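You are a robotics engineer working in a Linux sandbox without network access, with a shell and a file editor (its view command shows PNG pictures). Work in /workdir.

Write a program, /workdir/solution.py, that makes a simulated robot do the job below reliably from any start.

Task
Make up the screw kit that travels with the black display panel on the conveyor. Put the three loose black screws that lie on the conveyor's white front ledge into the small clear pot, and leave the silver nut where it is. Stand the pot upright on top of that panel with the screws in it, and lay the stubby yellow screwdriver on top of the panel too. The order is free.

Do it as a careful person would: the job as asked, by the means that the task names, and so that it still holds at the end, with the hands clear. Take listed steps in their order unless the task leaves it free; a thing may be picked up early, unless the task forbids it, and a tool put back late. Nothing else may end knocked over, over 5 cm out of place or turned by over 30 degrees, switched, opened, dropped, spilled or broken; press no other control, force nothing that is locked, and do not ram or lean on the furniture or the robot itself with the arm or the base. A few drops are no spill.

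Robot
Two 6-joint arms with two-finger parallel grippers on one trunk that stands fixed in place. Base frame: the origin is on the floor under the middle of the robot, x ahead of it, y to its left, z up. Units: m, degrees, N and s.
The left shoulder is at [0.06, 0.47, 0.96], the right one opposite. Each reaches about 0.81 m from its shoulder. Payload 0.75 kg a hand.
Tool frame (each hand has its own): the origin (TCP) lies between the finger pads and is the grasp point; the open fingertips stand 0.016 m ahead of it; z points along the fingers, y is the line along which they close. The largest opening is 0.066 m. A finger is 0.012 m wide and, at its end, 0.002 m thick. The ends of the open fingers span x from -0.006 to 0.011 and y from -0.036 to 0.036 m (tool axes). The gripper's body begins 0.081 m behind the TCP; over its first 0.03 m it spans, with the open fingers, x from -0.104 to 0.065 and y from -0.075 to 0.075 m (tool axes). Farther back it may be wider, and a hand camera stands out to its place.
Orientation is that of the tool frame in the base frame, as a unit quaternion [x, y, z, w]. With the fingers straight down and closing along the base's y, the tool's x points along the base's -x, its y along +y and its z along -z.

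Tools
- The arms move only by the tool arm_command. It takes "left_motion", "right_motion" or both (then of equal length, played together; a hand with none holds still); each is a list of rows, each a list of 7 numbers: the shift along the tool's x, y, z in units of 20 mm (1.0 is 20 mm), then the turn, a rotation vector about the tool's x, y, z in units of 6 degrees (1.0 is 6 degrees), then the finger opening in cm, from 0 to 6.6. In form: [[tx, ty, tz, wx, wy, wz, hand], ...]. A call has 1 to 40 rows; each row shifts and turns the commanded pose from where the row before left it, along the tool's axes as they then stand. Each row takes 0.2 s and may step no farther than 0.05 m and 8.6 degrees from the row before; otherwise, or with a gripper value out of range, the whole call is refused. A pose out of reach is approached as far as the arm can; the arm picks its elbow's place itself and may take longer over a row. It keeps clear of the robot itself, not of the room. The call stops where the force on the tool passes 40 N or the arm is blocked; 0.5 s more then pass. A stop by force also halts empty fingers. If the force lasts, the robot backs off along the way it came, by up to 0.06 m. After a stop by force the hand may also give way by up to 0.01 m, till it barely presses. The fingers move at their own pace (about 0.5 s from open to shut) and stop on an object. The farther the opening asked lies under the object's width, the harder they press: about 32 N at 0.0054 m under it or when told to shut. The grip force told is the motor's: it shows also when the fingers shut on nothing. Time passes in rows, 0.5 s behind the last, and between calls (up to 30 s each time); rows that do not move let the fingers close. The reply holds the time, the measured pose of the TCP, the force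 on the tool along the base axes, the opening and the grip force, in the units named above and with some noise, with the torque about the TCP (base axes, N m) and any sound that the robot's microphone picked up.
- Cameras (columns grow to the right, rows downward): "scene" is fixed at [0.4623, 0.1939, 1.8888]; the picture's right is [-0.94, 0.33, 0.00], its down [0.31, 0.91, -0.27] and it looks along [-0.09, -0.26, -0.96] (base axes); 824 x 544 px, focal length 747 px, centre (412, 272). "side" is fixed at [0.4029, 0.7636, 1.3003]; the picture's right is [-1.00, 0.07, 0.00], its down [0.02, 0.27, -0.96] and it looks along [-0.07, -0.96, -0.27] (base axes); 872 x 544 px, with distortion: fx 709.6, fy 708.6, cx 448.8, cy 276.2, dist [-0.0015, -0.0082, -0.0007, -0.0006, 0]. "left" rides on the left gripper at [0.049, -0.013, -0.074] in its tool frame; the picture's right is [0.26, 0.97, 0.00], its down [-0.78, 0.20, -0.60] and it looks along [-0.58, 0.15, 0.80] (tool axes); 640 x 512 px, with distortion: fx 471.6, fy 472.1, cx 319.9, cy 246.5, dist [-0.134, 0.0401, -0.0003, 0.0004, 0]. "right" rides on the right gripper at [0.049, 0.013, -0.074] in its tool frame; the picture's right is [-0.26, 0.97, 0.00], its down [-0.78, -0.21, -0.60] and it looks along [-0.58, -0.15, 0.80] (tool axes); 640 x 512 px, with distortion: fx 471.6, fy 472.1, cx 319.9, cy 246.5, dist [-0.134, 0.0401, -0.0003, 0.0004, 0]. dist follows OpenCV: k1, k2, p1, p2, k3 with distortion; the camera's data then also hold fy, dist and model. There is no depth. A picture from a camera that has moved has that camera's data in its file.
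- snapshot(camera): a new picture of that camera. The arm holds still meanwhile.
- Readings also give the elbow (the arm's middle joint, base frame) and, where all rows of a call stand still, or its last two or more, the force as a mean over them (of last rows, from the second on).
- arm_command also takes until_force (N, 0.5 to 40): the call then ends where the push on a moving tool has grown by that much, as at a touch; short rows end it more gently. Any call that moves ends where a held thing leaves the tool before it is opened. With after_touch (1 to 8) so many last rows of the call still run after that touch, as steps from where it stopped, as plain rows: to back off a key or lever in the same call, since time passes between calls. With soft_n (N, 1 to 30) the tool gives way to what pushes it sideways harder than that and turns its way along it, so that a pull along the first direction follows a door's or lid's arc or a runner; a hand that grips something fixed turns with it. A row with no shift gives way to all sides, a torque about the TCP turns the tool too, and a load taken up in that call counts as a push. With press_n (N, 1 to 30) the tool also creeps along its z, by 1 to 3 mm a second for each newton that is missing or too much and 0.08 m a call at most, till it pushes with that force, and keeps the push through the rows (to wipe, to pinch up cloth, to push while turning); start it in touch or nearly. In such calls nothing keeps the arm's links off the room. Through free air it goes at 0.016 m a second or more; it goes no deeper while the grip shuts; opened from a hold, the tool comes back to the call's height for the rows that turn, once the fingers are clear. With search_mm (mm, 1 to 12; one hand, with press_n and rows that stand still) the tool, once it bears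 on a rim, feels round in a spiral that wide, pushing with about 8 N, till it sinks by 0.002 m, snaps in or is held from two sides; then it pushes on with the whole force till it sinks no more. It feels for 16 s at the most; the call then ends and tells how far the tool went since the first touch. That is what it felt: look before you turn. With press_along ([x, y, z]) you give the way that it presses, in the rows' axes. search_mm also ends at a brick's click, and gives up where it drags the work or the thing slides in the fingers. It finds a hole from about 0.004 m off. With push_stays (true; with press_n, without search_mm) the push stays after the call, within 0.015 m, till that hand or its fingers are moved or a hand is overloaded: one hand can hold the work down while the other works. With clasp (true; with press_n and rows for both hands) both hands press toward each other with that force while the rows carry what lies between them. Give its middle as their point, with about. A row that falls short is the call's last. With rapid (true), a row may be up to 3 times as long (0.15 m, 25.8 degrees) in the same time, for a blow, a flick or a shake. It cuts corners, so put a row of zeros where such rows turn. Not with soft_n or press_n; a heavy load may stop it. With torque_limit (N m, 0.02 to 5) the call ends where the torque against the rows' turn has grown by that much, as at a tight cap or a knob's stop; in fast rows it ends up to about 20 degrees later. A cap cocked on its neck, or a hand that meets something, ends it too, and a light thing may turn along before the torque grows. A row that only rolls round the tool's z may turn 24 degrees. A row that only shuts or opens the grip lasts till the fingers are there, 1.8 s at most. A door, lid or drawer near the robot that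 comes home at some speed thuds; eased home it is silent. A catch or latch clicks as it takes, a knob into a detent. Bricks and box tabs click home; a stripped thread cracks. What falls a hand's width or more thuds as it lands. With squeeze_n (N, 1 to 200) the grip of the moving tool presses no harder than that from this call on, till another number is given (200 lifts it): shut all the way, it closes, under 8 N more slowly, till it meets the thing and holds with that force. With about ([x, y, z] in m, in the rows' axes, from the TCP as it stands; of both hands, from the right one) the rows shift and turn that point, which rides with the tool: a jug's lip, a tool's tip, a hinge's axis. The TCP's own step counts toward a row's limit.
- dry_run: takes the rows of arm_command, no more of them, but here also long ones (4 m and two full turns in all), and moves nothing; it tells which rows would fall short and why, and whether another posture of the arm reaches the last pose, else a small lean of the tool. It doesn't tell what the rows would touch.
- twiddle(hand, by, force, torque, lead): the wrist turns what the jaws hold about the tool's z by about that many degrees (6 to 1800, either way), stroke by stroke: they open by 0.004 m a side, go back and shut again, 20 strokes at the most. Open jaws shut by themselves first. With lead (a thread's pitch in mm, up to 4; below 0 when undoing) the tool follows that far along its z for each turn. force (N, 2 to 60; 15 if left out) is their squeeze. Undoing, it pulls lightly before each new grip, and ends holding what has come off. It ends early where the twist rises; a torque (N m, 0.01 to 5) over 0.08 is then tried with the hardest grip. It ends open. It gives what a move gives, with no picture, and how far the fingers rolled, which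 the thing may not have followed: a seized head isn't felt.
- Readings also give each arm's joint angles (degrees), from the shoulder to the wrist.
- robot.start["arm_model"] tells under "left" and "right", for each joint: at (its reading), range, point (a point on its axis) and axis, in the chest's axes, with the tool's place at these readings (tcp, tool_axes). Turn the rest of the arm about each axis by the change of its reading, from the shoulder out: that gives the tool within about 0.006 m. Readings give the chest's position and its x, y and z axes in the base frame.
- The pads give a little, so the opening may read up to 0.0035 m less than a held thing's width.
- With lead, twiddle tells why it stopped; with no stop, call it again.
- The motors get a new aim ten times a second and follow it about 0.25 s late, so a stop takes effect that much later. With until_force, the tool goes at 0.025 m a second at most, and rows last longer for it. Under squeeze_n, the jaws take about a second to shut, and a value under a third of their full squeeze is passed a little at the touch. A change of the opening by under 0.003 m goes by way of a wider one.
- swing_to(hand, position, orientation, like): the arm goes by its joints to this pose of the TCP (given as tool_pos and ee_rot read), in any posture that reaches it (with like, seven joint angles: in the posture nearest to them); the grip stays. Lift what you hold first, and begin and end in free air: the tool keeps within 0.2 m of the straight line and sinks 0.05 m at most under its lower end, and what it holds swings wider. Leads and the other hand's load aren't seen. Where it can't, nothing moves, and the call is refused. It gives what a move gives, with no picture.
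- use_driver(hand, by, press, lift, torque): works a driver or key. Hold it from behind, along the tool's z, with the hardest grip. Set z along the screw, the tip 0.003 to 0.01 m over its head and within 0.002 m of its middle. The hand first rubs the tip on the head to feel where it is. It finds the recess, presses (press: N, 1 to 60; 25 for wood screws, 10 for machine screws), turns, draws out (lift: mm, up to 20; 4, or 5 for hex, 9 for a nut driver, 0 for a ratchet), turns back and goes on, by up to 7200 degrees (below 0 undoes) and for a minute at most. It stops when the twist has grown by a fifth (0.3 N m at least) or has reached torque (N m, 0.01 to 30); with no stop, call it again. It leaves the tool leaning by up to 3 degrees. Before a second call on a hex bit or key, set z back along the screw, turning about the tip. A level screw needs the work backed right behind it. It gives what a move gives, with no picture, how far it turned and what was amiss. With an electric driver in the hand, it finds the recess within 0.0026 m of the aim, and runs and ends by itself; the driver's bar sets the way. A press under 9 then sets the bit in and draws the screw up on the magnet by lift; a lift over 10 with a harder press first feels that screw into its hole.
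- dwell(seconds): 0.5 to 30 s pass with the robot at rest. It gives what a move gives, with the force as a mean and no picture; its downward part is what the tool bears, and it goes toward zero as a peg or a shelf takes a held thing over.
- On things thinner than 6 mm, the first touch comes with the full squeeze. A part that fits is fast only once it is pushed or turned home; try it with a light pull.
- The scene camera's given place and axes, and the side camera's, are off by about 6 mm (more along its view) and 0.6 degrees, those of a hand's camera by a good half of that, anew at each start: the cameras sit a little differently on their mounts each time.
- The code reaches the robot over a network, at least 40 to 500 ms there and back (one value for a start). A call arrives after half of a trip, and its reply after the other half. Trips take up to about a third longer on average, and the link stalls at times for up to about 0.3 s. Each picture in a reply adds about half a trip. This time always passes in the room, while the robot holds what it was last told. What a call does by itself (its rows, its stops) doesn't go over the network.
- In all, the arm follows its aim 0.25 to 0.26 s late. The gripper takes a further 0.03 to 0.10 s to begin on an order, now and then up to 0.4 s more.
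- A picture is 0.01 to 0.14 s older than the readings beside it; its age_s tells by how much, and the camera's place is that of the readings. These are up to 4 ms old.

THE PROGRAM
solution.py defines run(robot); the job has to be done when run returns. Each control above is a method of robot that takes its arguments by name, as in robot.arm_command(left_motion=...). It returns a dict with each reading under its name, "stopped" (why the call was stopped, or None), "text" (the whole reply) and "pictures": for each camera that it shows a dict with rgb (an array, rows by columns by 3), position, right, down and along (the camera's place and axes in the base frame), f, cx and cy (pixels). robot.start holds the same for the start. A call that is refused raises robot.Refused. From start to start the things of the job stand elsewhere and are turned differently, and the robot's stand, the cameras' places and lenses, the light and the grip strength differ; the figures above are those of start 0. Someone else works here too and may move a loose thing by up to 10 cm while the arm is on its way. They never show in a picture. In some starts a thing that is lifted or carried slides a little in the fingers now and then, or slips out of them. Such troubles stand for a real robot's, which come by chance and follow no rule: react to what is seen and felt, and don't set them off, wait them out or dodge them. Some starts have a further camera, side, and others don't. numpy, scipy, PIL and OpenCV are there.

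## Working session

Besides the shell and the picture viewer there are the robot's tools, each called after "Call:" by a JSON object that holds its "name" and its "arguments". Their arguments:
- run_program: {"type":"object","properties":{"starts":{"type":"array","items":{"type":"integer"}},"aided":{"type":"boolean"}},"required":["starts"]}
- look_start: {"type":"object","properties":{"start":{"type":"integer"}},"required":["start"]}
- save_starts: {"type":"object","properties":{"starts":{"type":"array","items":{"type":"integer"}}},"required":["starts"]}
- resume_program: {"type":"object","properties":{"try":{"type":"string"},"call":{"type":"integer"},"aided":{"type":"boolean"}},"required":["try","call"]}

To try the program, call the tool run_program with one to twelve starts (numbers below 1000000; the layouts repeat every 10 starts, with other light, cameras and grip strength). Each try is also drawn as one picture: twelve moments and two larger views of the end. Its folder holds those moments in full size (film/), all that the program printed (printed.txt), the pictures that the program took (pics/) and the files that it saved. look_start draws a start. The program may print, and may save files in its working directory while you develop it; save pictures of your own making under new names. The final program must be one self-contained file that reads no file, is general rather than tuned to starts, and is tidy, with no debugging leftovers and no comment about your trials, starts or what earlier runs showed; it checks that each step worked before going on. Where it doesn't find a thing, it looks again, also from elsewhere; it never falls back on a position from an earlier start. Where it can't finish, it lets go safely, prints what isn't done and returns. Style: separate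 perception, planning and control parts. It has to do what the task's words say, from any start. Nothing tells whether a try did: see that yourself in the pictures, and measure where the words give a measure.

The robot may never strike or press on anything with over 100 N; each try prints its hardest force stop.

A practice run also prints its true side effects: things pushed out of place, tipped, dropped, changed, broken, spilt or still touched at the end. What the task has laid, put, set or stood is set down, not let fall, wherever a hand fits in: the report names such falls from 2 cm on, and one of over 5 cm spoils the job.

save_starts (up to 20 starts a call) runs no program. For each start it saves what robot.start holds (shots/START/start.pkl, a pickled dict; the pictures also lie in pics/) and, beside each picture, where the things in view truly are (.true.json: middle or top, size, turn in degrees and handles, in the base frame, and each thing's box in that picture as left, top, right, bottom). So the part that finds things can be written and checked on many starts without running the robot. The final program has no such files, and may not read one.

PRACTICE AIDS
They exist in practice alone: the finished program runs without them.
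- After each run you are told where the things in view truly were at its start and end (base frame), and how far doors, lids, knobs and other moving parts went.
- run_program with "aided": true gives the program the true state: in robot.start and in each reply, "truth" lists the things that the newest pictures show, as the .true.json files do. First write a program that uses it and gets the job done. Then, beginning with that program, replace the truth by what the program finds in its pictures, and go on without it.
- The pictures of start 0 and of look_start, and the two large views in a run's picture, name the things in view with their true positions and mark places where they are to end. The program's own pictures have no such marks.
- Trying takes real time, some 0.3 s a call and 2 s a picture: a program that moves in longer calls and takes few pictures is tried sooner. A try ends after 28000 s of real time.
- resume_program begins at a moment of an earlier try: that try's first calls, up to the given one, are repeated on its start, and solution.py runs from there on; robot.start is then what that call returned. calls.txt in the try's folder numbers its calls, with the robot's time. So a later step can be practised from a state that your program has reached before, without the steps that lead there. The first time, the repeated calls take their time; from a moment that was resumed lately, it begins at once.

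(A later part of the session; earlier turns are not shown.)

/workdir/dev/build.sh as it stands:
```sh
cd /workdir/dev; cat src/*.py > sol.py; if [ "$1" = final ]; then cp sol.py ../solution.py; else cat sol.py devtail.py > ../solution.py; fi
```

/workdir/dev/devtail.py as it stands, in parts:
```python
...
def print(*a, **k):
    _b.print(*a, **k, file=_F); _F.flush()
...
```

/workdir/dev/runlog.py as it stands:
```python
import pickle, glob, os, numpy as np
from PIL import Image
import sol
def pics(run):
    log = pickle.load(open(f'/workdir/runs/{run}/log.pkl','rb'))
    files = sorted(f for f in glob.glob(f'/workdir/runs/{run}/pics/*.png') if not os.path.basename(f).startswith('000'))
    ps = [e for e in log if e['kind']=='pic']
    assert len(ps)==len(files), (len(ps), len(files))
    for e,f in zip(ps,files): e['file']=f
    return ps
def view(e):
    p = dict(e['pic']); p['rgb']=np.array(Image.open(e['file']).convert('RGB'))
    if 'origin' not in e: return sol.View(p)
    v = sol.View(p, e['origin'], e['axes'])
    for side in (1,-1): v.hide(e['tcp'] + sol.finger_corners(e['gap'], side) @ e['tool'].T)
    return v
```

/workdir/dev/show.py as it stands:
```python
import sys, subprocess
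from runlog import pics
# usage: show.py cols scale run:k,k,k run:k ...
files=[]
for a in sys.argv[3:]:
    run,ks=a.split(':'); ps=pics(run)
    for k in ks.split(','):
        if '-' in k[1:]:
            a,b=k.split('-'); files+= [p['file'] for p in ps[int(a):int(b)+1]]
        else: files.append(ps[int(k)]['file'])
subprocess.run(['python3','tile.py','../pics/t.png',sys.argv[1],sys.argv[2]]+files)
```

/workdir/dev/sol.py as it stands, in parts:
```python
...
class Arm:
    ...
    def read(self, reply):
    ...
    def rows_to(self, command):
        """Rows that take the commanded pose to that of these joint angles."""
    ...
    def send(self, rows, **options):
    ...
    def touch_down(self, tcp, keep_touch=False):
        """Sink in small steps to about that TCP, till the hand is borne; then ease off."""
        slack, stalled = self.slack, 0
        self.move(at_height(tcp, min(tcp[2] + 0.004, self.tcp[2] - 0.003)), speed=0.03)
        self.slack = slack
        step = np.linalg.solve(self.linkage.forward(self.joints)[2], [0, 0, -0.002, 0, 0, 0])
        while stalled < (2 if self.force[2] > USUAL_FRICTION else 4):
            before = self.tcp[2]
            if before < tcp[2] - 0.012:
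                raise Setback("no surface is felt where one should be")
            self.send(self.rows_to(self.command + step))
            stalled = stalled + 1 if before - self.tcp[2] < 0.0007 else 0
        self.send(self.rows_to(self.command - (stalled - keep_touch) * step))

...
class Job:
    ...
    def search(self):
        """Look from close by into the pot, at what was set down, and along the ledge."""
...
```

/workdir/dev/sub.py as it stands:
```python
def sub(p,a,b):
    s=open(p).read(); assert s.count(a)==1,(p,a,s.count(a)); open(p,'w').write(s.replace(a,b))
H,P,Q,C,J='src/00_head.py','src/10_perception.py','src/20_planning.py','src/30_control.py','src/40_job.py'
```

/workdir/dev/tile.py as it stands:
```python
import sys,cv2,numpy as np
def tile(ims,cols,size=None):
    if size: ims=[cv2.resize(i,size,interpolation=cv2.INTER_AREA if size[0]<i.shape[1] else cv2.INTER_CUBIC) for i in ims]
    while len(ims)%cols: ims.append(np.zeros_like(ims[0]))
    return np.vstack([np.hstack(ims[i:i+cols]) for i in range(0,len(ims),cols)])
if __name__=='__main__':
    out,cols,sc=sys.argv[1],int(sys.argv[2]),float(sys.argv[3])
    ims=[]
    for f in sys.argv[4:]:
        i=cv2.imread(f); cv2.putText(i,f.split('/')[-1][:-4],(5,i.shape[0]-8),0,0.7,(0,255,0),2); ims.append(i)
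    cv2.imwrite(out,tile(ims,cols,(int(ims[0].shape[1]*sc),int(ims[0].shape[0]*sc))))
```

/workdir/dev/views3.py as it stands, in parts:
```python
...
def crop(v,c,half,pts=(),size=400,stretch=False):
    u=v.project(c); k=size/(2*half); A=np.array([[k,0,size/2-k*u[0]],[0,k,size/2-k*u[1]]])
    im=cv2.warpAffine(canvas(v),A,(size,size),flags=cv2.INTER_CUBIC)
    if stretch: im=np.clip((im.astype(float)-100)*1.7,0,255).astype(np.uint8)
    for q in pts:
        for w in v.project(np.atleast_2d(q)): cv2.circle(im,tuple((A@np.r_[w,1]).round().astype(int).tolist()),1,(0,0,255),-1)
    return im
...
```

```bash
cd /workdir/runs/025_start138 && grep -n "Setback\|count_screws\|map_scene\|take \|look_closer\|TEXT" trace.txt | cut -c1-250 | head -60
```

```text
4:> map_scene () -> None (pot[ 0.2966 -0.0139  0.93  ]@0/f0.9000, screw[0.3244 0.0714 0.9035]@0/f0.9000)
55:> look_closer (left, screw[0.3244 0.0714 0.9035]@0/f0.9000, att[ 0. 12.  0.]) -> screw[0.3207 0.0586 0.9035]@0/f0.9000 (screw[0.3207 0.0586 0.9035]@0/f0.9000, screw[0.3262 0.0434 0.9035]@0/f0.9000, pot[ 0.3007 -0.0399  0.93  ]@0/f0.9000)
78:> take (screw[0.3244 0.0714 0.9035]@0/f0.9000, None) -> (left, screw[0.3241 0.0603 0.9024]@0/f0.8989, [0.38 att[ 0. 12.  0.] [0.3216 0.0598 0.9148]], [0.61 att[330.  12.  -4.] [ 0.2973 -0.0373  0.9367]]) 
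91:#  TEXT 348.3 ['stopped in row 6 (left hand): the held thing left the tool; the commanded pose is now the measured one']
92:Setback: the left arm was stopped in row 6 (left hand): the held thing left the tool; the commanded pose is now the measured one
96:> map_scene () -> None (pot[ 0.2947 -0.0131  0.93  ]@0/f0.9000)
101:> count_screws (job n=2 A=211) -> None 
142:> look_closer (left, pot[ 0.3023 -0.0266  0.93  ]@0/f0.9000, att[-34.  12.   0.]) -> pot[ 0.2949 -0.0252  0.93  ]@0/f0.9000 (pot[ 0.2949 -0.0252  0.93  ]@0/f0.9000)
150:> take (pot[ 0.3023 -0.0266  0.93  ]@0/f0.9000, patch[0.51  0.182 1.021]) -> (left, pot[ 0.2954 -0.0251  0.93  ]@0/f0.9000, [0.13 att[-35.  12.   0.] [ 0.2925 -0.0249  0.9235]], [0.38 att[10. 12.  0.] [0.4796 0.2228 1.0445]]) 
156:Setback: the left hand has come down on something
180:> map_scene () -> None (screwdriver[0.3231 0.2761 0.9165]@131/f0.9000, pot[ 0.2918 -0.0165  0.93  ]@0/f0.9000)
184:> count_screws (job n=2 A=210) -> None 
226:> look_closer (left, screwdriver[0.3139 0.2564 0.9165]@127/f0.9000, att[307.   6.   0.]) -> screwdriver[0.3201 0.2598 0.9165]@127/f0.9000 (screwdriver[0.3201 0.2598 0.9165]@127/f0.9000, pot[ 0.3061 -0.026   0.93  ]@0/f0.9000)
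234:> take (screwdriver[0.3139 0.2564 0.9165]@127/f0.9000, patch[0.51   0.2527 1.021 ]) -> (left, screwdriver[0.3209 0.2612 0.9165]@127/f0.9000, [0.53 att[307.   6.   0.] [0.3185 0.2632 0.9218]], [3.48 att[562.   6.   0.] [0.479  0.2572 1.0428]]) 
250:> map_scene () -> None (screwdriver[0.4771 0.27   1.0375]@27/f1.0210, pot[ 0.2918 -0.0166  0.93  ]@0/f0.9000)
255:> count_screws (job n=2 A=202) -> None 
297:> look_closer (left, pot[ 0.2998 -0.0289  0.93  ]@0/f0.9000, att[266.  18.   0.]) -> pot[ 0.2942 -0.0291  0.93  ]@0/f0.9000 (pot[ 0.2942 -0.0291  0.93  ]@0/f0.9000, screwdriver[0.4714 0.2698 1.0375]@27/f1.0210)
307:> take (pot[ 0.2998 -0.0289  0.93  ]@0/f0.9000, patch[0.51  0.188 1.021]) -> (left, pot[ 0.2957 -0.0282  0.93  ]@0/f0.9000, [0.28 att[265.  18.   0.] [ 0.2961 -0.0254  0.9196]], [0.58 att[295.  18.   0.] [0.483  0.1706 1.0406]]) 
326:> map_scene () -> None (pot[0.4856 0.1822 1.051 ]@0/f1.0210, screwdriver[0.4749 0.2696 1.0375]@27/f1.0210)
```

```bash
cd /workdir/runs/025_start138 && sed -n '56,95p;150,179p' trace.txt | cut -c1-170; cd ../../dev; n=$(sed -n 56,95p ../runs/025_start138/trace.txt | grep "pic" | awk '{print $3}' | tr '\n' ',' | sed 's/,$//'); echo $n; python3 show.py 4 0.6 025_start138:$n
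```

```text
~  l t=321.3 to [0.3189 0.0586 0.9622] by [-18.  -12.4 -24.7] err [-0.5 -0.2  1.1] F [ 1.4 -3.3  5.6] gap 0.04
#  pic 19 left
> see (left) -> screw[0.3214 0.0594 0.9035]@0/f0.9000 
~    set_fingers tcp [0.3181 0.0587 0.962 ] F [ 2.7 -4.5  5.9] gap 0.02
~  l t=324.2 to [0.3196 0.0594 0.9282] by [  1.5   0.7 -33.8] err [-0.8 -0.9  0.8] F [ 1.9 -2.9  5.7] gap 0.02
#  pic 20 left
> see (left) -> screw[0.3234 0.0601 0.9035]@0/f0.9000 
~  l t=325.6 to [0.3216 0.0601 0.9282] by [ 2.8  0.7 -1.1] err [ 0.4 -0.6 -0.7] F [-3.7  3.1  3.2] gap 0.02
#  pic 21 left
> see (left) -> screw[0.3238 0.0602 0.9035]@0/f0.9000 
~  l t=327.1 to [0.3221 0.0602 0.9202] by [-0.3 -0.3 -7.6] err [0.1 0.5 1.9] F [ 1.4 -2.7  5.7] gap 0.02
~    touch_down tcp [0.322  0.0607 0.9201] F [ 1.4 -1.5  6.1] gap 0.02
~    touch_down tcp [0.3222 0.0605 0.9184] F [ 0.9 -3.6  6.2] gap 0.02
~    touch_down tcp [0.3218 0.061  0.9162] F [ 1.4 -3.2  5.3] gap 0.02
~    touch_down tcp [0.3217 0.0611 0.9153] F [0.  1.5 7.5] gap 0.02
~    touch_down tcp [0.3218 0.0609 0.9152] F [ 0.4 -0.8 10.5] gap 0.0192
~    touch_down tcp [0.3218 0.0608 0.9151] F [ 0.3  0.2 13.4] gap 0.0192
~    touch_down tcp [0.3218 0.0608 0.9151] F [ 2.4 -2.3 12.9] gap 0.0192
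#  pic 22 left
> see (left) -> screw[0.3241 0.0603 0.9024]@0/f0.8989 
~    set_fingers tcp [0.3216 0.0598 0.9148] F [-1.5  0.8  7.4] gap 0.0076
> grip (screw[0.3207 0.0586 0.9035]@0/f0.9000, att[ 0. 12.  0.]) -> screw[0.3241 0.0603 0.9024]@0/f0.8989 
> take (screw[0.3244 0.0714 0.9035]@0/f0.9000, None) -> (left, screw[0.3241 0.0603 0.9024]@0/f0.8989, [0.38 att[ 0. 12.  0.] [0.3216 0.0598 0.9148]], [0.61 att[330.  12. 
~  l t=335.2 to [0.3216 0.0598 0.9628] by [ 0.  0. 48.] err [ -1.6   2.6 -16.7] F [-0.4  0.4 -9.2] gap 0.0076
~  l t=336.4 to [0.3216 0.0598 0.9628] by [ 1.6 -2.6 16.7] err [0.6 0.  1.1] F [-1.7 -0.4 -7.1] gap 0.0076
~  l t=338.4 to [ 0.2806 -0.0271  0.964 ] by [-41.6 -86.9   0.1] err [-2.2  1.1  0.6] F [-7.9 19.3 -3.8] gap 0.0076
#  pic 23 left
> see (left) -> pot[ 0.2979 -0.0267  0.9289]@0/f0.8989 
~  l t=340.7 to [ 0.297  -0.0246  0.955 ] by [ 17.9   0.7 -10.1] err [-0.2 -3.1 -0.8] F [-8.6 17.9 -2.1] gap 0.0076
~  l t=341.9 to [ 0.297  -0.0246  0.955 ] by [0.2 3.1 0.8] err [ 0.2 -0.6 -1.4] F [  9.4 -22.6   0.8] gap 0.0076
#  pic 24 left
> see (left) -> pot[ 0.2979 -0.0259  0.9289]@0/f0.8989 
~  l t=344.5 to [ 0.2955 -0.0243  0.938 ] by [ -2.1  -0.2 -16.2] err [ 0.1  1.6 -3.1] F [ 1.9 -2.8  6.5] gap 0.0076
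~    set_fingers tcp [ 0.2962 -0.0234  0.9344] F [ 5.5 -9.2  9.4] gap 0.0124
~    set_fingers tcp [ 0.2953 -0.0234  0.9335] F [ 1.5 -3.7  4.6] gap 0.0
#  TEXT 348.3 ['stopped in row 6 (left hand): the held thing left the tool; the commanded pose is now the measured one']
Setback: the left arm was stopped in row 6 (left hand): the held thing left the tool; the commanded pose is now the measured one
~  l t=350.3 to [0.2726 0.0228 1.1   ] by [-22.5  47.3 136.7] err [-3.5  3.6 13.2] F [ 1.  -0.1 -8.3] gap 0.0
~  l t=354.7 to [0.2599 0.4699 1.1   ] by [ -9.2 443.5 -13.2] err [-5.6  1.8 -2.4] F [ 8.2 -1.7  4.7] gap 0.066
#  pic 25 scene
> take (pot[ 0.3023 -0.0266  0.93  ]@0/f0.9000, patch[0.51  0.182 1.021]) -> (left, pot[ 0.2954 -0.0251  0.93  ]@0/f0.9000, [0.13 att[-35.  12.   0.] [ 0.2925 -0.0249  0.
~  l t=434.7 to [ 0.2925 -0.0249  0.9715] by [ 0.  0. 48.] err [-1.4  0.8 -0.3] F [-1.   1.2 -8.9] gap 0.0348
~  l t=437.7 to [0.3026 0.2228 0.9715] by [ 11.5 246.9   0.3] err [-1.3  1.7  1.5] F [  7.9 -11.4   1.8] gap 0.0344
~  l t=439.5 to [0.3026 0.2228 1.0725] by [ 1.3 -1.7 99.5] err [2.1 0.2 2.1] F [-0.1 -0.7 -8.1] gap 0.0344
~  l t=442.0 to [0.4796 0.2228 1.0725] by [174.9  -0.2  -2.1] err [ 1.4 -0.6  4.5] F [-17.1  10.4 -10.2] gap 0.0344
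~  l t=443.4 to [0.4796 0.2228 1.0585] by [ -1.4   0.6 -18.5] err [ 3.9  1.5 10.5] F [ 18.6 -11.4  16. ] gap 0.034
Setback: the left hand has come down on something
~  l t=444.5 to [0.4796 0.2228 1.0725] by [-3.9 -1.5  3.5] err [-0.7  2.  -2.1] F [-16.2  11.8 -10.5] gap 0.034
~  l t=447.4 to [0.3026 0.2228 1.0725] by [-176.3   -2.     2.1] err [-2.7  1.2 -8.1] F [ 9.7 -9.8  5.3] gap 0.0328
~  l t=448.6 to [0.3026 0.2228 1.0725] by [ 2.7 -1.2  8.1] err [-0.3 -1.2  0.5] F [-0.7 -1.3 -6.8] gap 0.0328
~  l t=450.4 to [0.3026 0.2228 0.9715] by [   0.3    1.2 -101.5] err [1.  1.  1.8] F [ 1.2 -0.9  6.5] gap 0.0328
~  l t=453.4 to [ 0.2925 -0.0249  0.9715] by [ -11.1 -248.7   -1.8] err [ 1.4  2.9 -3.2] F [-8.8 21.7 -6.1] gap 0.0328
~  l t=455.1 to [ 0.2918 -0.0242  0.9383] by [ -2.1  -2.2 -30. ] err [-0.7 -0.6 -5.8] F [ 2.1 -4.   5. ] gap 0.0328
~  l t=456.3 to [ 0.2911 -0.0248  0.9283] by [ 0.   0.  -4.2] err [-0.1  0.2  0.2] F [ 3.2 -3.9  5.9] gap 0.0328
~    touch_down tcp [ 0.2905 -0.024   0.926 ] F [ 2.9 -3.9  4.9] gap 0.0328
~    touch_down tcp [ 0.2906 -0.0245  0.9236] F [1.  0.  4.2] gap 0.0328
~    touch_down tcp [ 0.2908 -0.0251  0.9224] F [ 1.2 -3.5  6.4] gap 0.0328
~    touch_down tcp [ 0.2909 -0.025   0.9206] F [ 1.9 -3.7  6.8] gap 0.0328
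~    touch_down tcp [ 0.291  -0.0248  0.9194] F [ 2.8 -7.3  9.1] gap 0.0328
~    touch_down tcp [ 0.2914 -0.0253  0.919 ] F [ 3.7 -8.6 12.7] gap 0.0332
~    touch_down tcp [ 0.2913 -0.0256  0.9181] F [  5.8 -13.5  13.8] gap 0.0332
~    touch_down tcp [ 0.2915 -0.0259  0.9179] F [  5.3 -12.2  14.1] gap 0.0328
~    touch_down tcp [ 0.2916 -0.026   0.9178] F [  6.9 -13.5  15.5] gap 0.0328
~    touch_down tcp [ 0.2916 -0.026   0.9178] F [ 1.8 -1.3  9.4] gap 0.0328
~    set_fingers tcp [ 0.2905 -0.0253  0.9162] F [-2.9 11.1  2.1] gap 0.0392
~    set_fingers tcp [ 0.2928 -0.0219  0.9169] F [-2.6  6.4  8.3] gap 0.0536
~  l t=468.6 to [ 0.286  -0.0176  0.9961] by [-6.8  4.3 79.2] err [-0.4 -0.3 -2.7] F [ 0.6  0.6 -8. ] gap 0.0544
~  l t=470.4 to [0.2688 0.0185 1.1   ] by [-16.8  36.4 106.6] err [-0.6 -0.2  3.3] F [ 0.7  1.1 -9.2] gap 0.0544
~  l t=474.8 to [0.2599 0.4699 1.1   ] by [ -8.3 451.6  -3.3] err [-4.   0.3  3. ] F [ 8.7 -0.7  4.1] gap 0.066
#  pic 40 scene
19,20,21,22,23,24,25
```

View /workdir/pics/t.png

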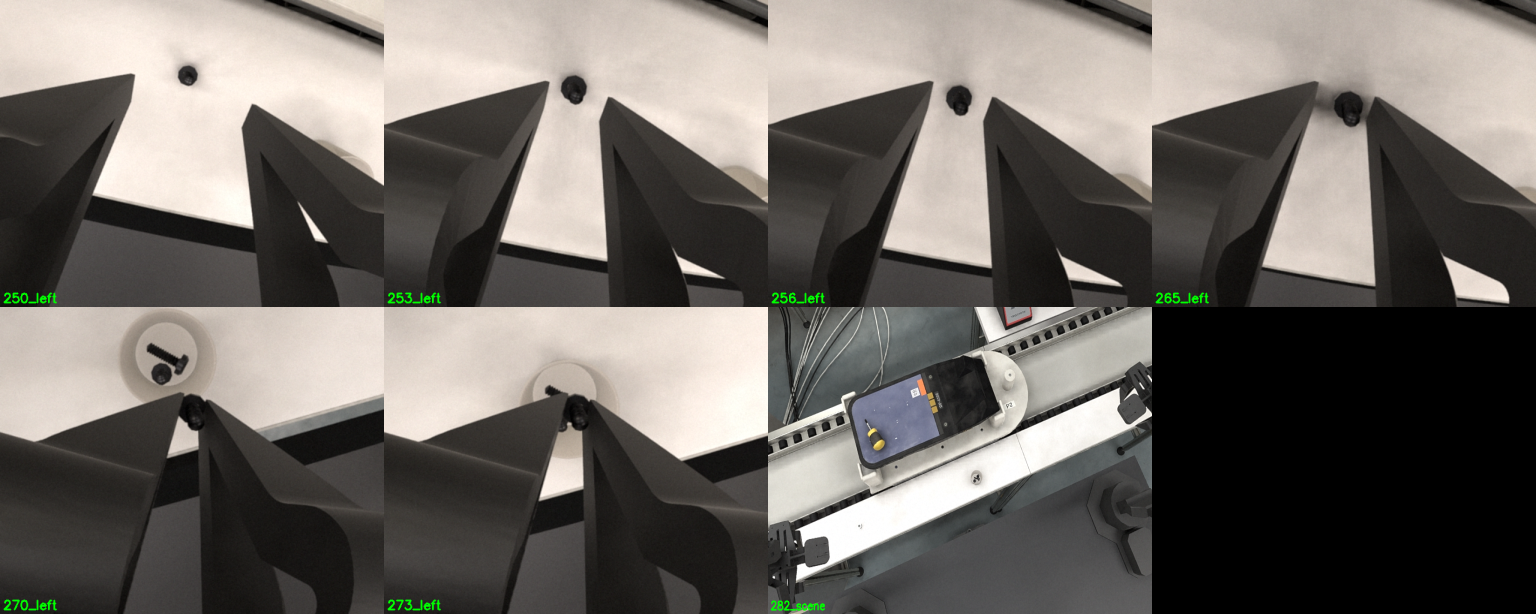

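```bash
cd /workdir/runs/025_start138 && sed -n '234,249p' trace.txt | cut -c1-170; python3 -c "
from PIL import Image
im=Image.open('film.png'); im.crop((0,600,640,1000)).resize((1280,800)).save('/workdir/pics/t.png')"
```

```text
> take (screwdriver[0.3139 0.2564 0.9165]@127/f0.9000, patch[0.51   0.2527 1.021 ]) -> (left, screwdriver[0.3209 0.2612 0.9165]@127/f0.9000, [0.53 att[307.   6.   0.] [0.
~  l t=554.6 to [0.3185 0.2632 0.9698] by [ 0.  0. 48.] err [ 0.5 -0.4 -1.9] F [ 0.7 -1.  -9.7] gap 0.0344
~  l t=556.1 to [0.3162 0.2572 0.9698] by [-2.8 -5.6  1.9] err [-2.  -0.8 -2.2] F [-8.4  7.8 -4.4] gap 0.0344
~  l t=557.9 to [0.3162 0.2572 1.0708] by [  2.    0.8 103.2] err [-0.8  0.2  3. ] F [ -0.9   0.  -10.1] gap 0.0344
~  l t=561.5 to [0.479  0.2572 1.0708] by [163.6  -0.2  -3. ] err [ 0.5 -0.5 -4.5] F [-22.6   8.9 -12.8] gap 0.0344
~  l t=562.7 to [0.479  0.2572 1.0568] by [-0.5  0.5 -9.5] err [ 1.6 -0.8 -7.2] F [ 23.4 -10.8   8.1] gap 0.0344
~  l t=563.9 to [0.4806 0.2564 1.0466] by [ 0.  0. -3.] err [ 0.1  0.2 -1.3] F [ 24.5 -12.2   8.7] gap 0.0344
~    touch_down tcp [0.4808 0.2565 1.0433] F [ 24.3 -12.    7.9] gap 0.0344
~    touch_down tcp [0.4806 0.2566 1.0432] F [ 23.2 -11.7   9.5] gap 0.0344
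~    touch_down tcp [0.4804 0.2567 1.0431] F [ 23.3 -10.5   9.8] gap 0.0344
~    touch_down tcp [0.4791 0.2574 1.0448] F [-6.7  1.8 -9.2] gap 0.0344
~    set_fingers tcp [0.4793 0.2578 1.0453] F [ 0.2 -1.8 -3.8] gap 0.0404
~    set_fingers tcp [0.4794 0.2579 1.0458] F [-3.1  0.  -5.3] gap 0.0544
~  l t=571.5 to [0.4836 0.2594 1.1256] by [ 4.2  1.5 79.8] err [-18.6   8.4  -0.1] F [ 26.1 -12.4  13.5] gap 0.0544
~  l t=574.9 to [0.2599 0.4699 1.1   ] by [-205.1  202.1  -25.5] err [-3.2 -1.7  7.1] F [10.3 -1.1  6.8] gap 0.066
#  pic 55 scene
```

View /workdir/pics/t.png

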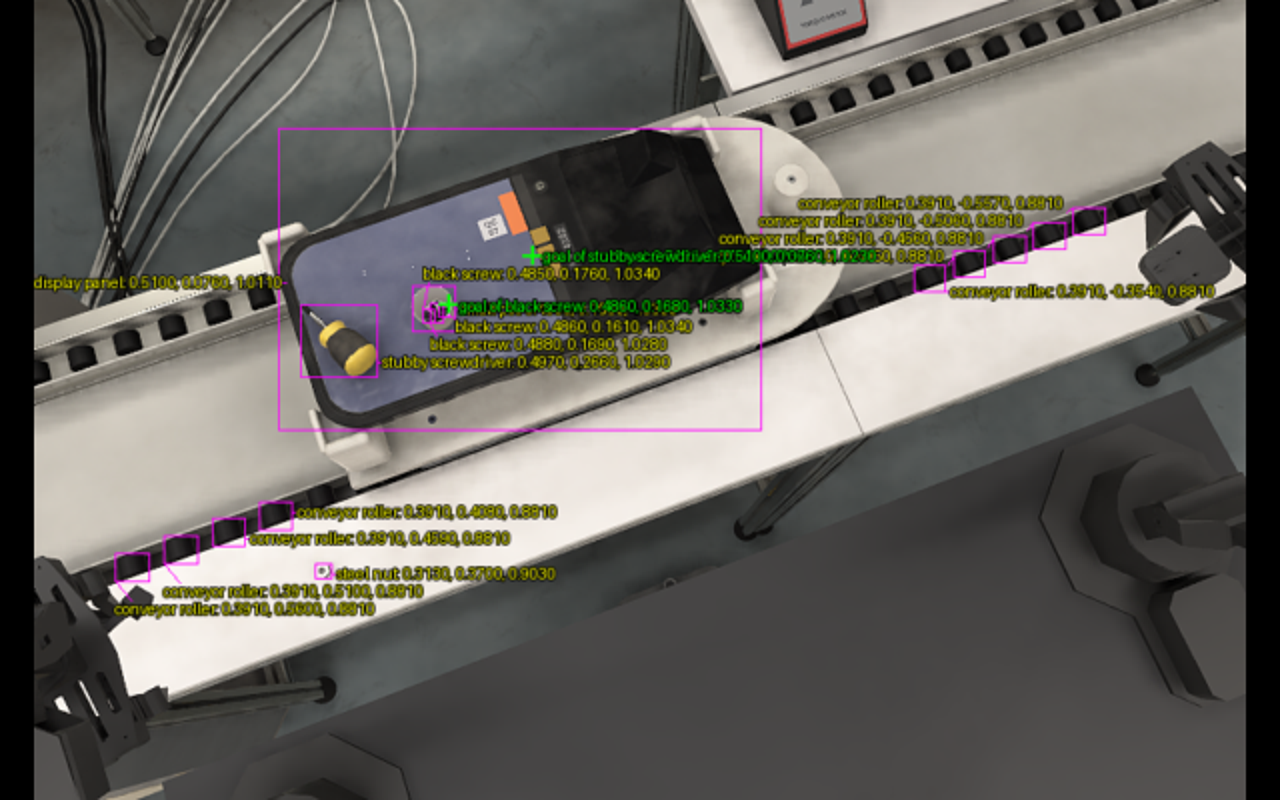

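```bash
cd /workdir/runs && grep -B9 -A5 "Setback" 023_start152/trace.txt | cut -c1-230; echo; grep -B7 -A5 "Setback" 023_start155/trace.txt | cut -c1-200
```

```text
> look_closer (right, screw[ 0.3068 -0.0863  0.9035]@12/f0.9000, att[12. 18.  8.]) -> screw[ 0.3128 -0.0716  0.9035]@8/f0.9000 (pot[ 0.3257 -0.017   0.93  ]@0/f0.9000, screw[ 0.3128 -0.0716  0.9035]@8/f0.9000, screwdriver[0.5116 0
~  r t=230.9 to [ 0.311  -0.0739  0.9634] by [ -3.1  24.3 -22.6] err [ 0.7  0.7 -1.1] F [ -6.9 -13.5  -3.9] gap 0.04
#  pic 27 right
> see (right) -> screw[ 0.3129 -0.073   0.9035]@8/f0.9000 
~    set_fingers tcp [ 0.3117 -0.0729  0.9625] F [ -5.2 -11.9  -3. ] gap 0.02
~  r t=235.1 to [ 0.3112 -0.0752  0.9294] by [ -0.5  -2.3 -33.1] err [ 1.6 -2.1  1.5] F [0.8 1.7 5.8] gap 0.02
~  r t=236.7 to [ 0.3112 -0.0752  0.9294] by [-1.6  2.1 -1.5] err [-0.4  1.1 -0. ] F [-5.1 -9.3  1.3] gap 0.02
#  pic 28 right
> see (right) -> None 
Setback: the screw is not seen where it was
~  r t=239.3 to [ 0.3104 -0.0749  0.9699] by [ 0.   0.  40.4] err [ -0.7   0.  -11.2] F [ 0.5  0.5 -9. ] gap 0.02
~  r t=241.7 to [ 0.285 -0.114  1.1  ] by [-24.7 -39.1 141.3] err [-0.6 -2.1  3.6] F [ 1.5  1.  -8.5] gap 0.02
~  r t=245.6 to [ 0.2599 -0.4702  1.1   ] by [ -24.5 -354.1   -3.6] err [-2.1 -0.9  1.5] F [10.4  1.2  7.2] gap 0.0659
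#  pic 29 scene
> map_scene () -> None (screwdriver[0.5056 0.2231 1.0375]@-178/f1.0210, pot[ 0.3185 -0.0328  0.93  ]@0/f0.9000, screw[ 0.3068 -0.0863  0.9035]@12/f0.9000)

#  pic 33 left
> see (left) -> screw[0.3718 0.0578 0.9025]@-16/f0.8990 
~    set_fingers tcp [0.3719 0.0596 0.9149] F [-3.3  7.2  4.9] gap 0.0036
> grip (screw[0.3765 0.0616 0.9035]@-16/f0.9000, att[-16.  12.  -4.]) -> screw[0.3718 0.0578 0.9025]@-16/f0.8990 
> take (screw[0.3742 0.0489 0.9035]@-13/f0.9000, None) -> (left, screw[0.3718 0.0578 0.9025]@-16/f0.8990, [0.74 att[-16.  12.  -4.] [0.3719 0.0596 0.9149]], [0.42 att[330.  12.   0.] [0.3656 0.0083 0.
~  l t=210.0 to [0.3719 0.0596 0.9629] by [ 0.  0. 48.] err [-0.5 -0.1 -1.7] F [ 0.3  0.9 -8.1] gap 0.0036
#  TEXT 211.3 ['stopped in row 4 (left hand): the held thing left the tool; the commanded pose is now the measured one']
Setback: the left arm was stopped in row 4 (left hand): the held thing left the tool; the commanded pose is now the measured one
~  l t=212.7 to [0.3654 0.0447 0.9703] by [ 0.   0.  17.6] err [-0.5  1.1 22.6] F [ 0.1  0.5 -8.6] gap 0.0
~  l t=214.5 to [0.342  0.0776 1.1   ] by [-22.9  31.8 107.1] err [-0.   0.8  0.4] F [-0.3 -0.1 -8.7] gap 0.0
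~  l t=218.5 to [0.2601 0.47   1.1   ] by [-81.9 391.6  -0.4] err [-4.4  7.6 -3.1] F [11.6 -0.3  5.9] gap 0.0659
#  pic 34 scene
> map_scene () -> None (screwdriver[0.57   0.2281 1.0375]@-160/f1.0210, pot[ 0.3701 -0.0096  0.93  ]@0/f0.9000, screw[0.4003 0.0089 0.9035]@155/f0.9000)
--
~    touch_down tcp [0.3841 0.0288 0.922 ] F [ 8.7 18.3  3.9] gap 0.0199
~    touch_down tcp [0.3842 0.029  0.922 ] F [10.7 23.2  8. ] gap 0.0204
~    touch_down tcp [0.3842 0.0291 0.922 ] F [ 9.8 21.1  8.7] gap 0.0206
~    touch_down tcp [0.3841 0.0288 0.922 ] F [ 0.1  0.7 -2.4] gap 0.0202
#  pic 43 right
> see (right) -> screw[0.3968 0.024  0.9078]@156/f0.9043 
~    set_fingers tcp [0.3832 0.0293 0.9245] F [ 5.  10.5  1.5] gap 0.0
Setback: the screw is not held: the gap is 0 mm
~  r t=291.8 to [0.3832 0.0293 0.9691] by [ 0.   0.  44.6] err [-0.7 -0.1 -6.1] F [ -9.2 -17.4  -8.2] gap 0.0
~  r t=293.8 to [ 0.3516 -0.0187  1.1   ] by [-30.9 -47.9 137. ] err [ 0.7 -2.1  2.8] F [ 0.5 -0.3 -8.6] gap 0.0
~  r t=297.0 to [ 0.2601 -0.47    1.1   ] by [ -92.2 -449.2   -2.8] err [-1.8 -0.8  7.3] F [12.   2.1  7.3] gap 0.0655
#  pic 44 scene
> map_scene () -> None (screwdriver[0.57   0.2282 1.0375]@-160/f1.0210, pot[ 0.3701 -0.0823  0.93  ]@0/f0.9000, screw[0.4037 0.0155 0.9035]@162/f0.9000)
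--
~    touch_down tcp [0.3878 0.032  0.922 ] F [2.7 6.  9.6] gap 0.0197
~    touch_down tcp [0.3879 0.0323 0.9219] F [ 8.5 16.4 14.3] gap 0.0202
~    touch_down tcp [0.3879 0.0324 0.9219] F [ 6.8 15.5 15.9] gap 0.0204
~    touch_down tcp [0.3879 0.0324 0.922 ] F [ 3.9  7.6 12.8] gap 0.0204
#  pic 49 right
> see (right) -> screw[0.4    0.0304 0.9078]@163/f0.9043 
~    set_fingers tcp [0.3869 0.0332 0.9231] F [-1.3 -1.   8.3] gap 0.0
Setback: the screw is not held: the gap is 0 mm
~  r t=321.2 to [0.3869 0.0332 0.9692] by [ 0.   0.  46.1] err [ -0.5  -0.4 -12.4] F [ -7.7 -16.   -6.9] gap 0.0
~  r t=323.4 to [ 0.3537 -0.0176  1.1   ] by [-32.7 -50.4 143.2] err [ -0.4   4.1 -10.2] F [-0.7 -0.5 -8.3] gap 0.0
~  r t=326.6 to [ 0.2601 -0.47    1.1   ] by [ -93.2 -456.5   10.2] err [-2.5 -0.1  8.1] F [11.5  1.6  6.8] gap 0.0655
#  pic 50 scene
> map_scene () -> None (screwdriver[0.57   0.2282 1.0375]@-160/f1.0210, pot[ 0.3701 -0.0824  0.93  ]@0/f0.9000, screw[0.4068 0.0204 0.9035]@171/f0.9000)
```

```bash
cd /workdir/dev && grep "take \|Setback" ../runs/023_start155/trace.txt | cut -c1-250; sed -n '/pic 50 scene/,/take/p' ../runs/023_start155/trace.txt | tail -14 | cut -c1-150; python3 show.py 3 0.8 023_start152:27,28 023_start155:42,43,49,55
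```

```text
> take (screwdriver[0.3625 0.2628 0.9165]@-147/f0.9000, patch[0.564  0.2247 1.021 ]) -> (left, screwdriver[0.3643 0.268  0.9165]@-157/f0.9000, [0.74 att[23. 30.  0.] [0.3595 0.2679 0.9189]], [3.05 att[368.  30.   0.] [0.5651 0.231  1.0399]]) 
> take (screw[ 0.3747 -0.0877  0.9035]@13/f0.9000, None) -> (right, screw[ 0.3716 -0.073   0.9058]@13/f0.9023, [0.38 att[13. 12.  0.] [ 0.3676 -0.0717  0.9186]], [0.67 att[30. 12.  4.] [0.3592 0.0077 0.9405]]) 
> take (screw[0.3553 0.1231 0.9035]@170/f0.9000, None) -> (left, screw[0.3538 0.1323 0.9026]@162/f0.8991, [0.12 att[343.   6.   0.] [0.3495 0.1379 0.9152]], [0.28 att[345.   8.  -4.] [0.3577 0.0148 0.9375]]) 
> take (screw[0.3742 0.0489 0.9035]@-13/f0.9000, None) -> (left, screw[0.3718 0.0578 0.9025]@-16/f0.8990, [0.74 att[-16.  12.  -4.] [0.3719 0.0596 0.9149]], [0.42 att[330.  12.   0.] [0.3656 0.0083 0.9362]]) 
Setback: the left arm was stopped in row 4 (left hand): the held thing left the tool; the commanded pose is now the measured one
> take (screw[0.4003 0.0089 0.9035]@155/f0.9000, None) -> None 
> take (pot[ 0.3701 -0.0096  0.93  ]@0/f0.9000, patch[0.366 0.    0.9  ]) -> (right, pot[0.3658 0.0058 0.93  ]@0/f0.9000, [0.31 att[387.  18.   0.] [0.3628 0.0044 0.9254]], [0.21 att[387.  18.   0.] [ 0.3608 -0.0656  0.9254]]) 
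Setback: the screw is not held: the gap is 0 mm
Setback: the screw is not held: the gap is 0 mm
> take (screw[0.4068 0.0204 0.9035]@171/f0.9000, None) -> (right, screw[0.403  0.0355 0.908 ]@172/f0.9045, [3.27 att[352.  24.   8.] [0.3919 0.0359 0.9203]], [0.06 att[345.   4.   0.] [ 0.3645 -0.067   0.9422]]) 
> take (pot[ 0.368  -0.0786  0.93  ]@0/f0.9000, patch[0.5626 0.1616 1.021 ]) -> (left, pot[ 0.3662 -0.0725  0.93  ]@0/f0.9000, [1.07 att[-40.  36.   0.] [ 0.3665 -0.0712  0.9215]], [0.99 att[-10.  36.   0.] [0.5406 0.128  1.0425]]) 
> see (right) -> screw[0.4029 0.0363 0.9035]@173/f0.9000 
~  r t=345.4 to [0.3905 0.0357 0.9289] by [-2.3  1.6 -0.7] err [ 1.9 -0.3  6.5] F [ -8.8 -18.5  -2.4] gap 0.0195
~  r t=346.6 to [0.3905 0.0357 0.9289] by [-1.9  0.3 -6.5] err [-0.9  0.8  2.7] F [15.3 30.4  1.8] gap 0.0195
#  pic 54 right
> see (right) -> screw[0.403  0.036  0.9035]@173/f0.9000 
~  r t=348.1 to [0.3907 0.0354 0.9209] by [  0.   -1.  -11.3] err [0.7 0.8 0.5] F [1.9 6.  9.3] gap 0.0197
~    touch_down tcp [0.3914 0.0364 0.9214] F [ 5.1 13.  13.3] gap 0.0202
~    touch_down tcp [0.3914 0.0366 0.9214] F [ 5.6 16.6 15.5] gap 0.0204
~    touch_down tcp [0.3914 0.0365 0.9214] F [ 3.8 12.4 14.2] gap 0.0204
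#  pic 55 right
> see (right) -> screw[0.403  0.0355 0.908 ]@172/f0.9045 
~    set_fingers tcp [0.3919 0.0359 0.9203] F [ 2.4  6.4 10.3] gap 0.0034
> grip (screw[0.4042 0.035  0.9035]@172/f0.9000, att[352.  24.   8.]) -> screw[0.403  0.0355 0.908 ]@172/f0.9045 
> take (screw[0.4068 0.0204 0.9035]@171/f0.9000, None) -> (right, screw[0.403  0.0355 0.908 ]@172/f0.9045, [3.27 att[352.  24.   8.] [0.3919 0.0359 0.
```

View /workdir/pics/t.png

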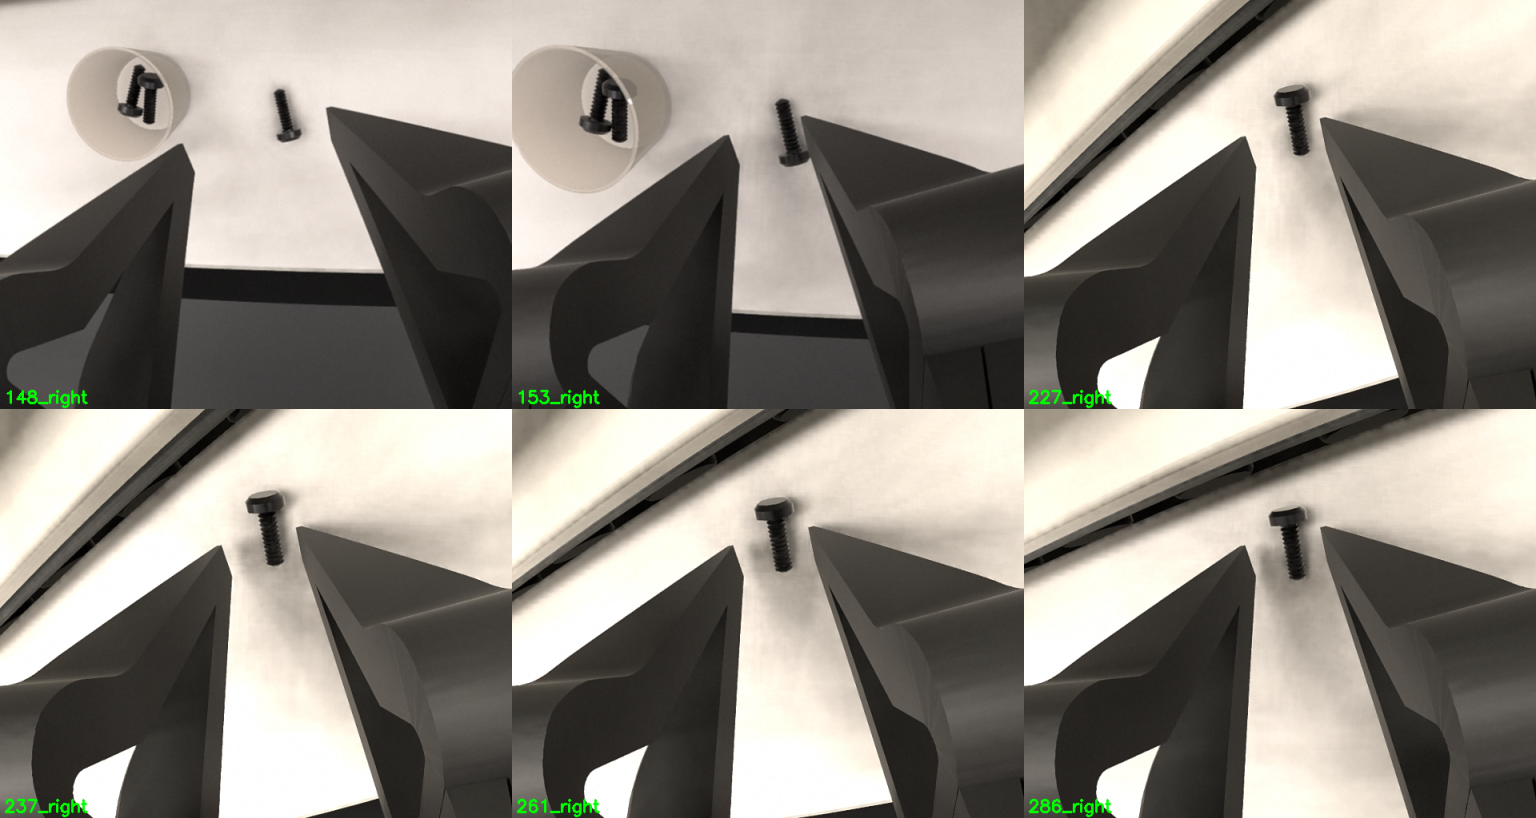

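```bash
cd /workdir/dev && cat > h4.py <<'E'
import glob,re
for f in sorted(glob.glob('../runs/*/trace.txt')):
    L=open(f).read().split('\n')
    for i,l in enumerate(L):
        if l.startswith('#  TEXT') and 'left the tool' in l:
            tk=[x for x in L[:i] if x.startswith('> take') or x.startswith('> grip')][-1:]
            j=max(k for k in range(i) if L[k].startswith(('> take','> grip'))) if tk else 0
            nm=sum(x.startswith(('~  l','~  r')) for x in L[j:i])
            nxt=[x for x in L[i:] if x.startswith(('~  l','~  r'))][:1]
            mp=[x for x in L[i:] if x.startswith('> map_scene')][:1]
            kind=re.search(r'\((\w+)',tk[0]).group(1) if tk else ''
            print(f.split('/')[2],kind,'moves',nm,l[8:38],nxt[0][5:70] if nxt else '',re.findall(kind+r'\[[^\]]*\]',mp[0]) if mp else '')
E
python3 h4.py | cut -c1-240
```

```text
004_start1  moves 17 64.4 ['stopped in row 8 (left  t=67.7 to [0.26   0.4699 1.1   ] by [ -1.  305.7  18.7] err [-1.9 
009_start27 screw moves 5 195.5 ['stopped in row 3 (left t=197.9 to [ 0.2792 -0.0193  1.1   ] by [-16.9  37.7 143.1] err [ ['screw[ 0.3209 -0.1334  0.9035]']
011_start45 screwdriver moves 2 75.2 ['stopped in row 6 (left  t=76.7 to [0.3541 0.2001 1.1   ] by [-4.3  3.9 28.7] err [1.3 0.8 ['screwdriver[0.3874 0.2103 0.9165]']
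011_start46 screw moves 1 195.9 ['stopped in row 5 (righ t=197.9 to [ 0.3498 -0.0151  1.0032] by [ 0.  0. 50.] err [0.1 3. ['screw[0.3617 0.0095 0.9035]', 'screw[ 0.3701 -0.1759  0.9035]']
011_start46 screw moves 9 319.5 ['stopped in row 6 (righ t=321.4 to [ 0.3684 -0.1103  0.985 ] by [ 0.  0. 50.] err [ 0.5   []
011_start51 screw moves 1 234.9 ['stopped in row 6 (left t=237.0 to [0.2788 0.0092 1.1   ] by [-15.9  33.6 135.8] err [4.2 ['screw[0.2779 0.014  0.9035]']
019_start126 screw moves 5 177.9 ['stopped in row 5 (righ t=179.6 to [ 0.3684 -0.1139  0.9923] by [ 0.  0. 50.] err [ 1.1   ['screw[ 0.3619 -0.0496  0.9035]', 'screw[ 0.3781 -0.1438  0.9035]']
020_start134 screwdriver moves 4 55.6 ['stopped in row 1 (left  t=57.3 to [0.3122 0.1938 1.1   ] by [-4.   4.4 31.6] err [0.8 1.7 ['screwdriver[0.3219 0.1089 0.9165]']
022_start144 screwdriver moves 2 74.7 ['stopped in row 1 (left  t=76.9 to [0.3262 0.1267 1.1   ] by [-18.6  24.  130.9] err [0.2  ['screwdriver[0.3354 0.0733 0.9165]']
022_start145 screwdriver moves 3 48.6 ['stopped in row 7 (left  t=50.0 to [0.3672 0.2368 1.1   ] by [-4.9  3.7 31.3] err [-0.6  3 ['screwdriver[0.3924 0.21   0.9165]']
022_start146 screw moves 0 190.6 ['stopped in row 2 (righ t=192.6 to [0.3489 0.0291 0.9644] by [ 0.  0. 50.] err [ -0.2   0 ['screw[0.3522 0.0384 0.9035]', 'screw[ 0.371  -0.0313  0.9035]']
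023_start155 screw moves 1 211.3 ['stopped in row 4 (left t=212.7 to [0.3654 0.0447 0.9703] by [ 0.   0.  17.6] err [-0.5   ['screw[0.4003 0.0089 0.9035]']
025_start138 screw moves 6 348.3 ['stopped in row 6 (left t=350.3 to [0.2726 0.0228 1.1   ] by [-22.5  47.3 136.7] err [-3. []
```

```bash
cd /workdir/dev && python3 - <<'E'
from sub import *
sub(C,"self.send(self.rows_to(self.command - (stalled - keep_touch) * step))","self.send(self.rows_to(self.command - (stalled // 2 if keep_touch else stalled) * step))")
E
sh build.sh; awk 'length>100' sol.py
```

```text
(no output)
```

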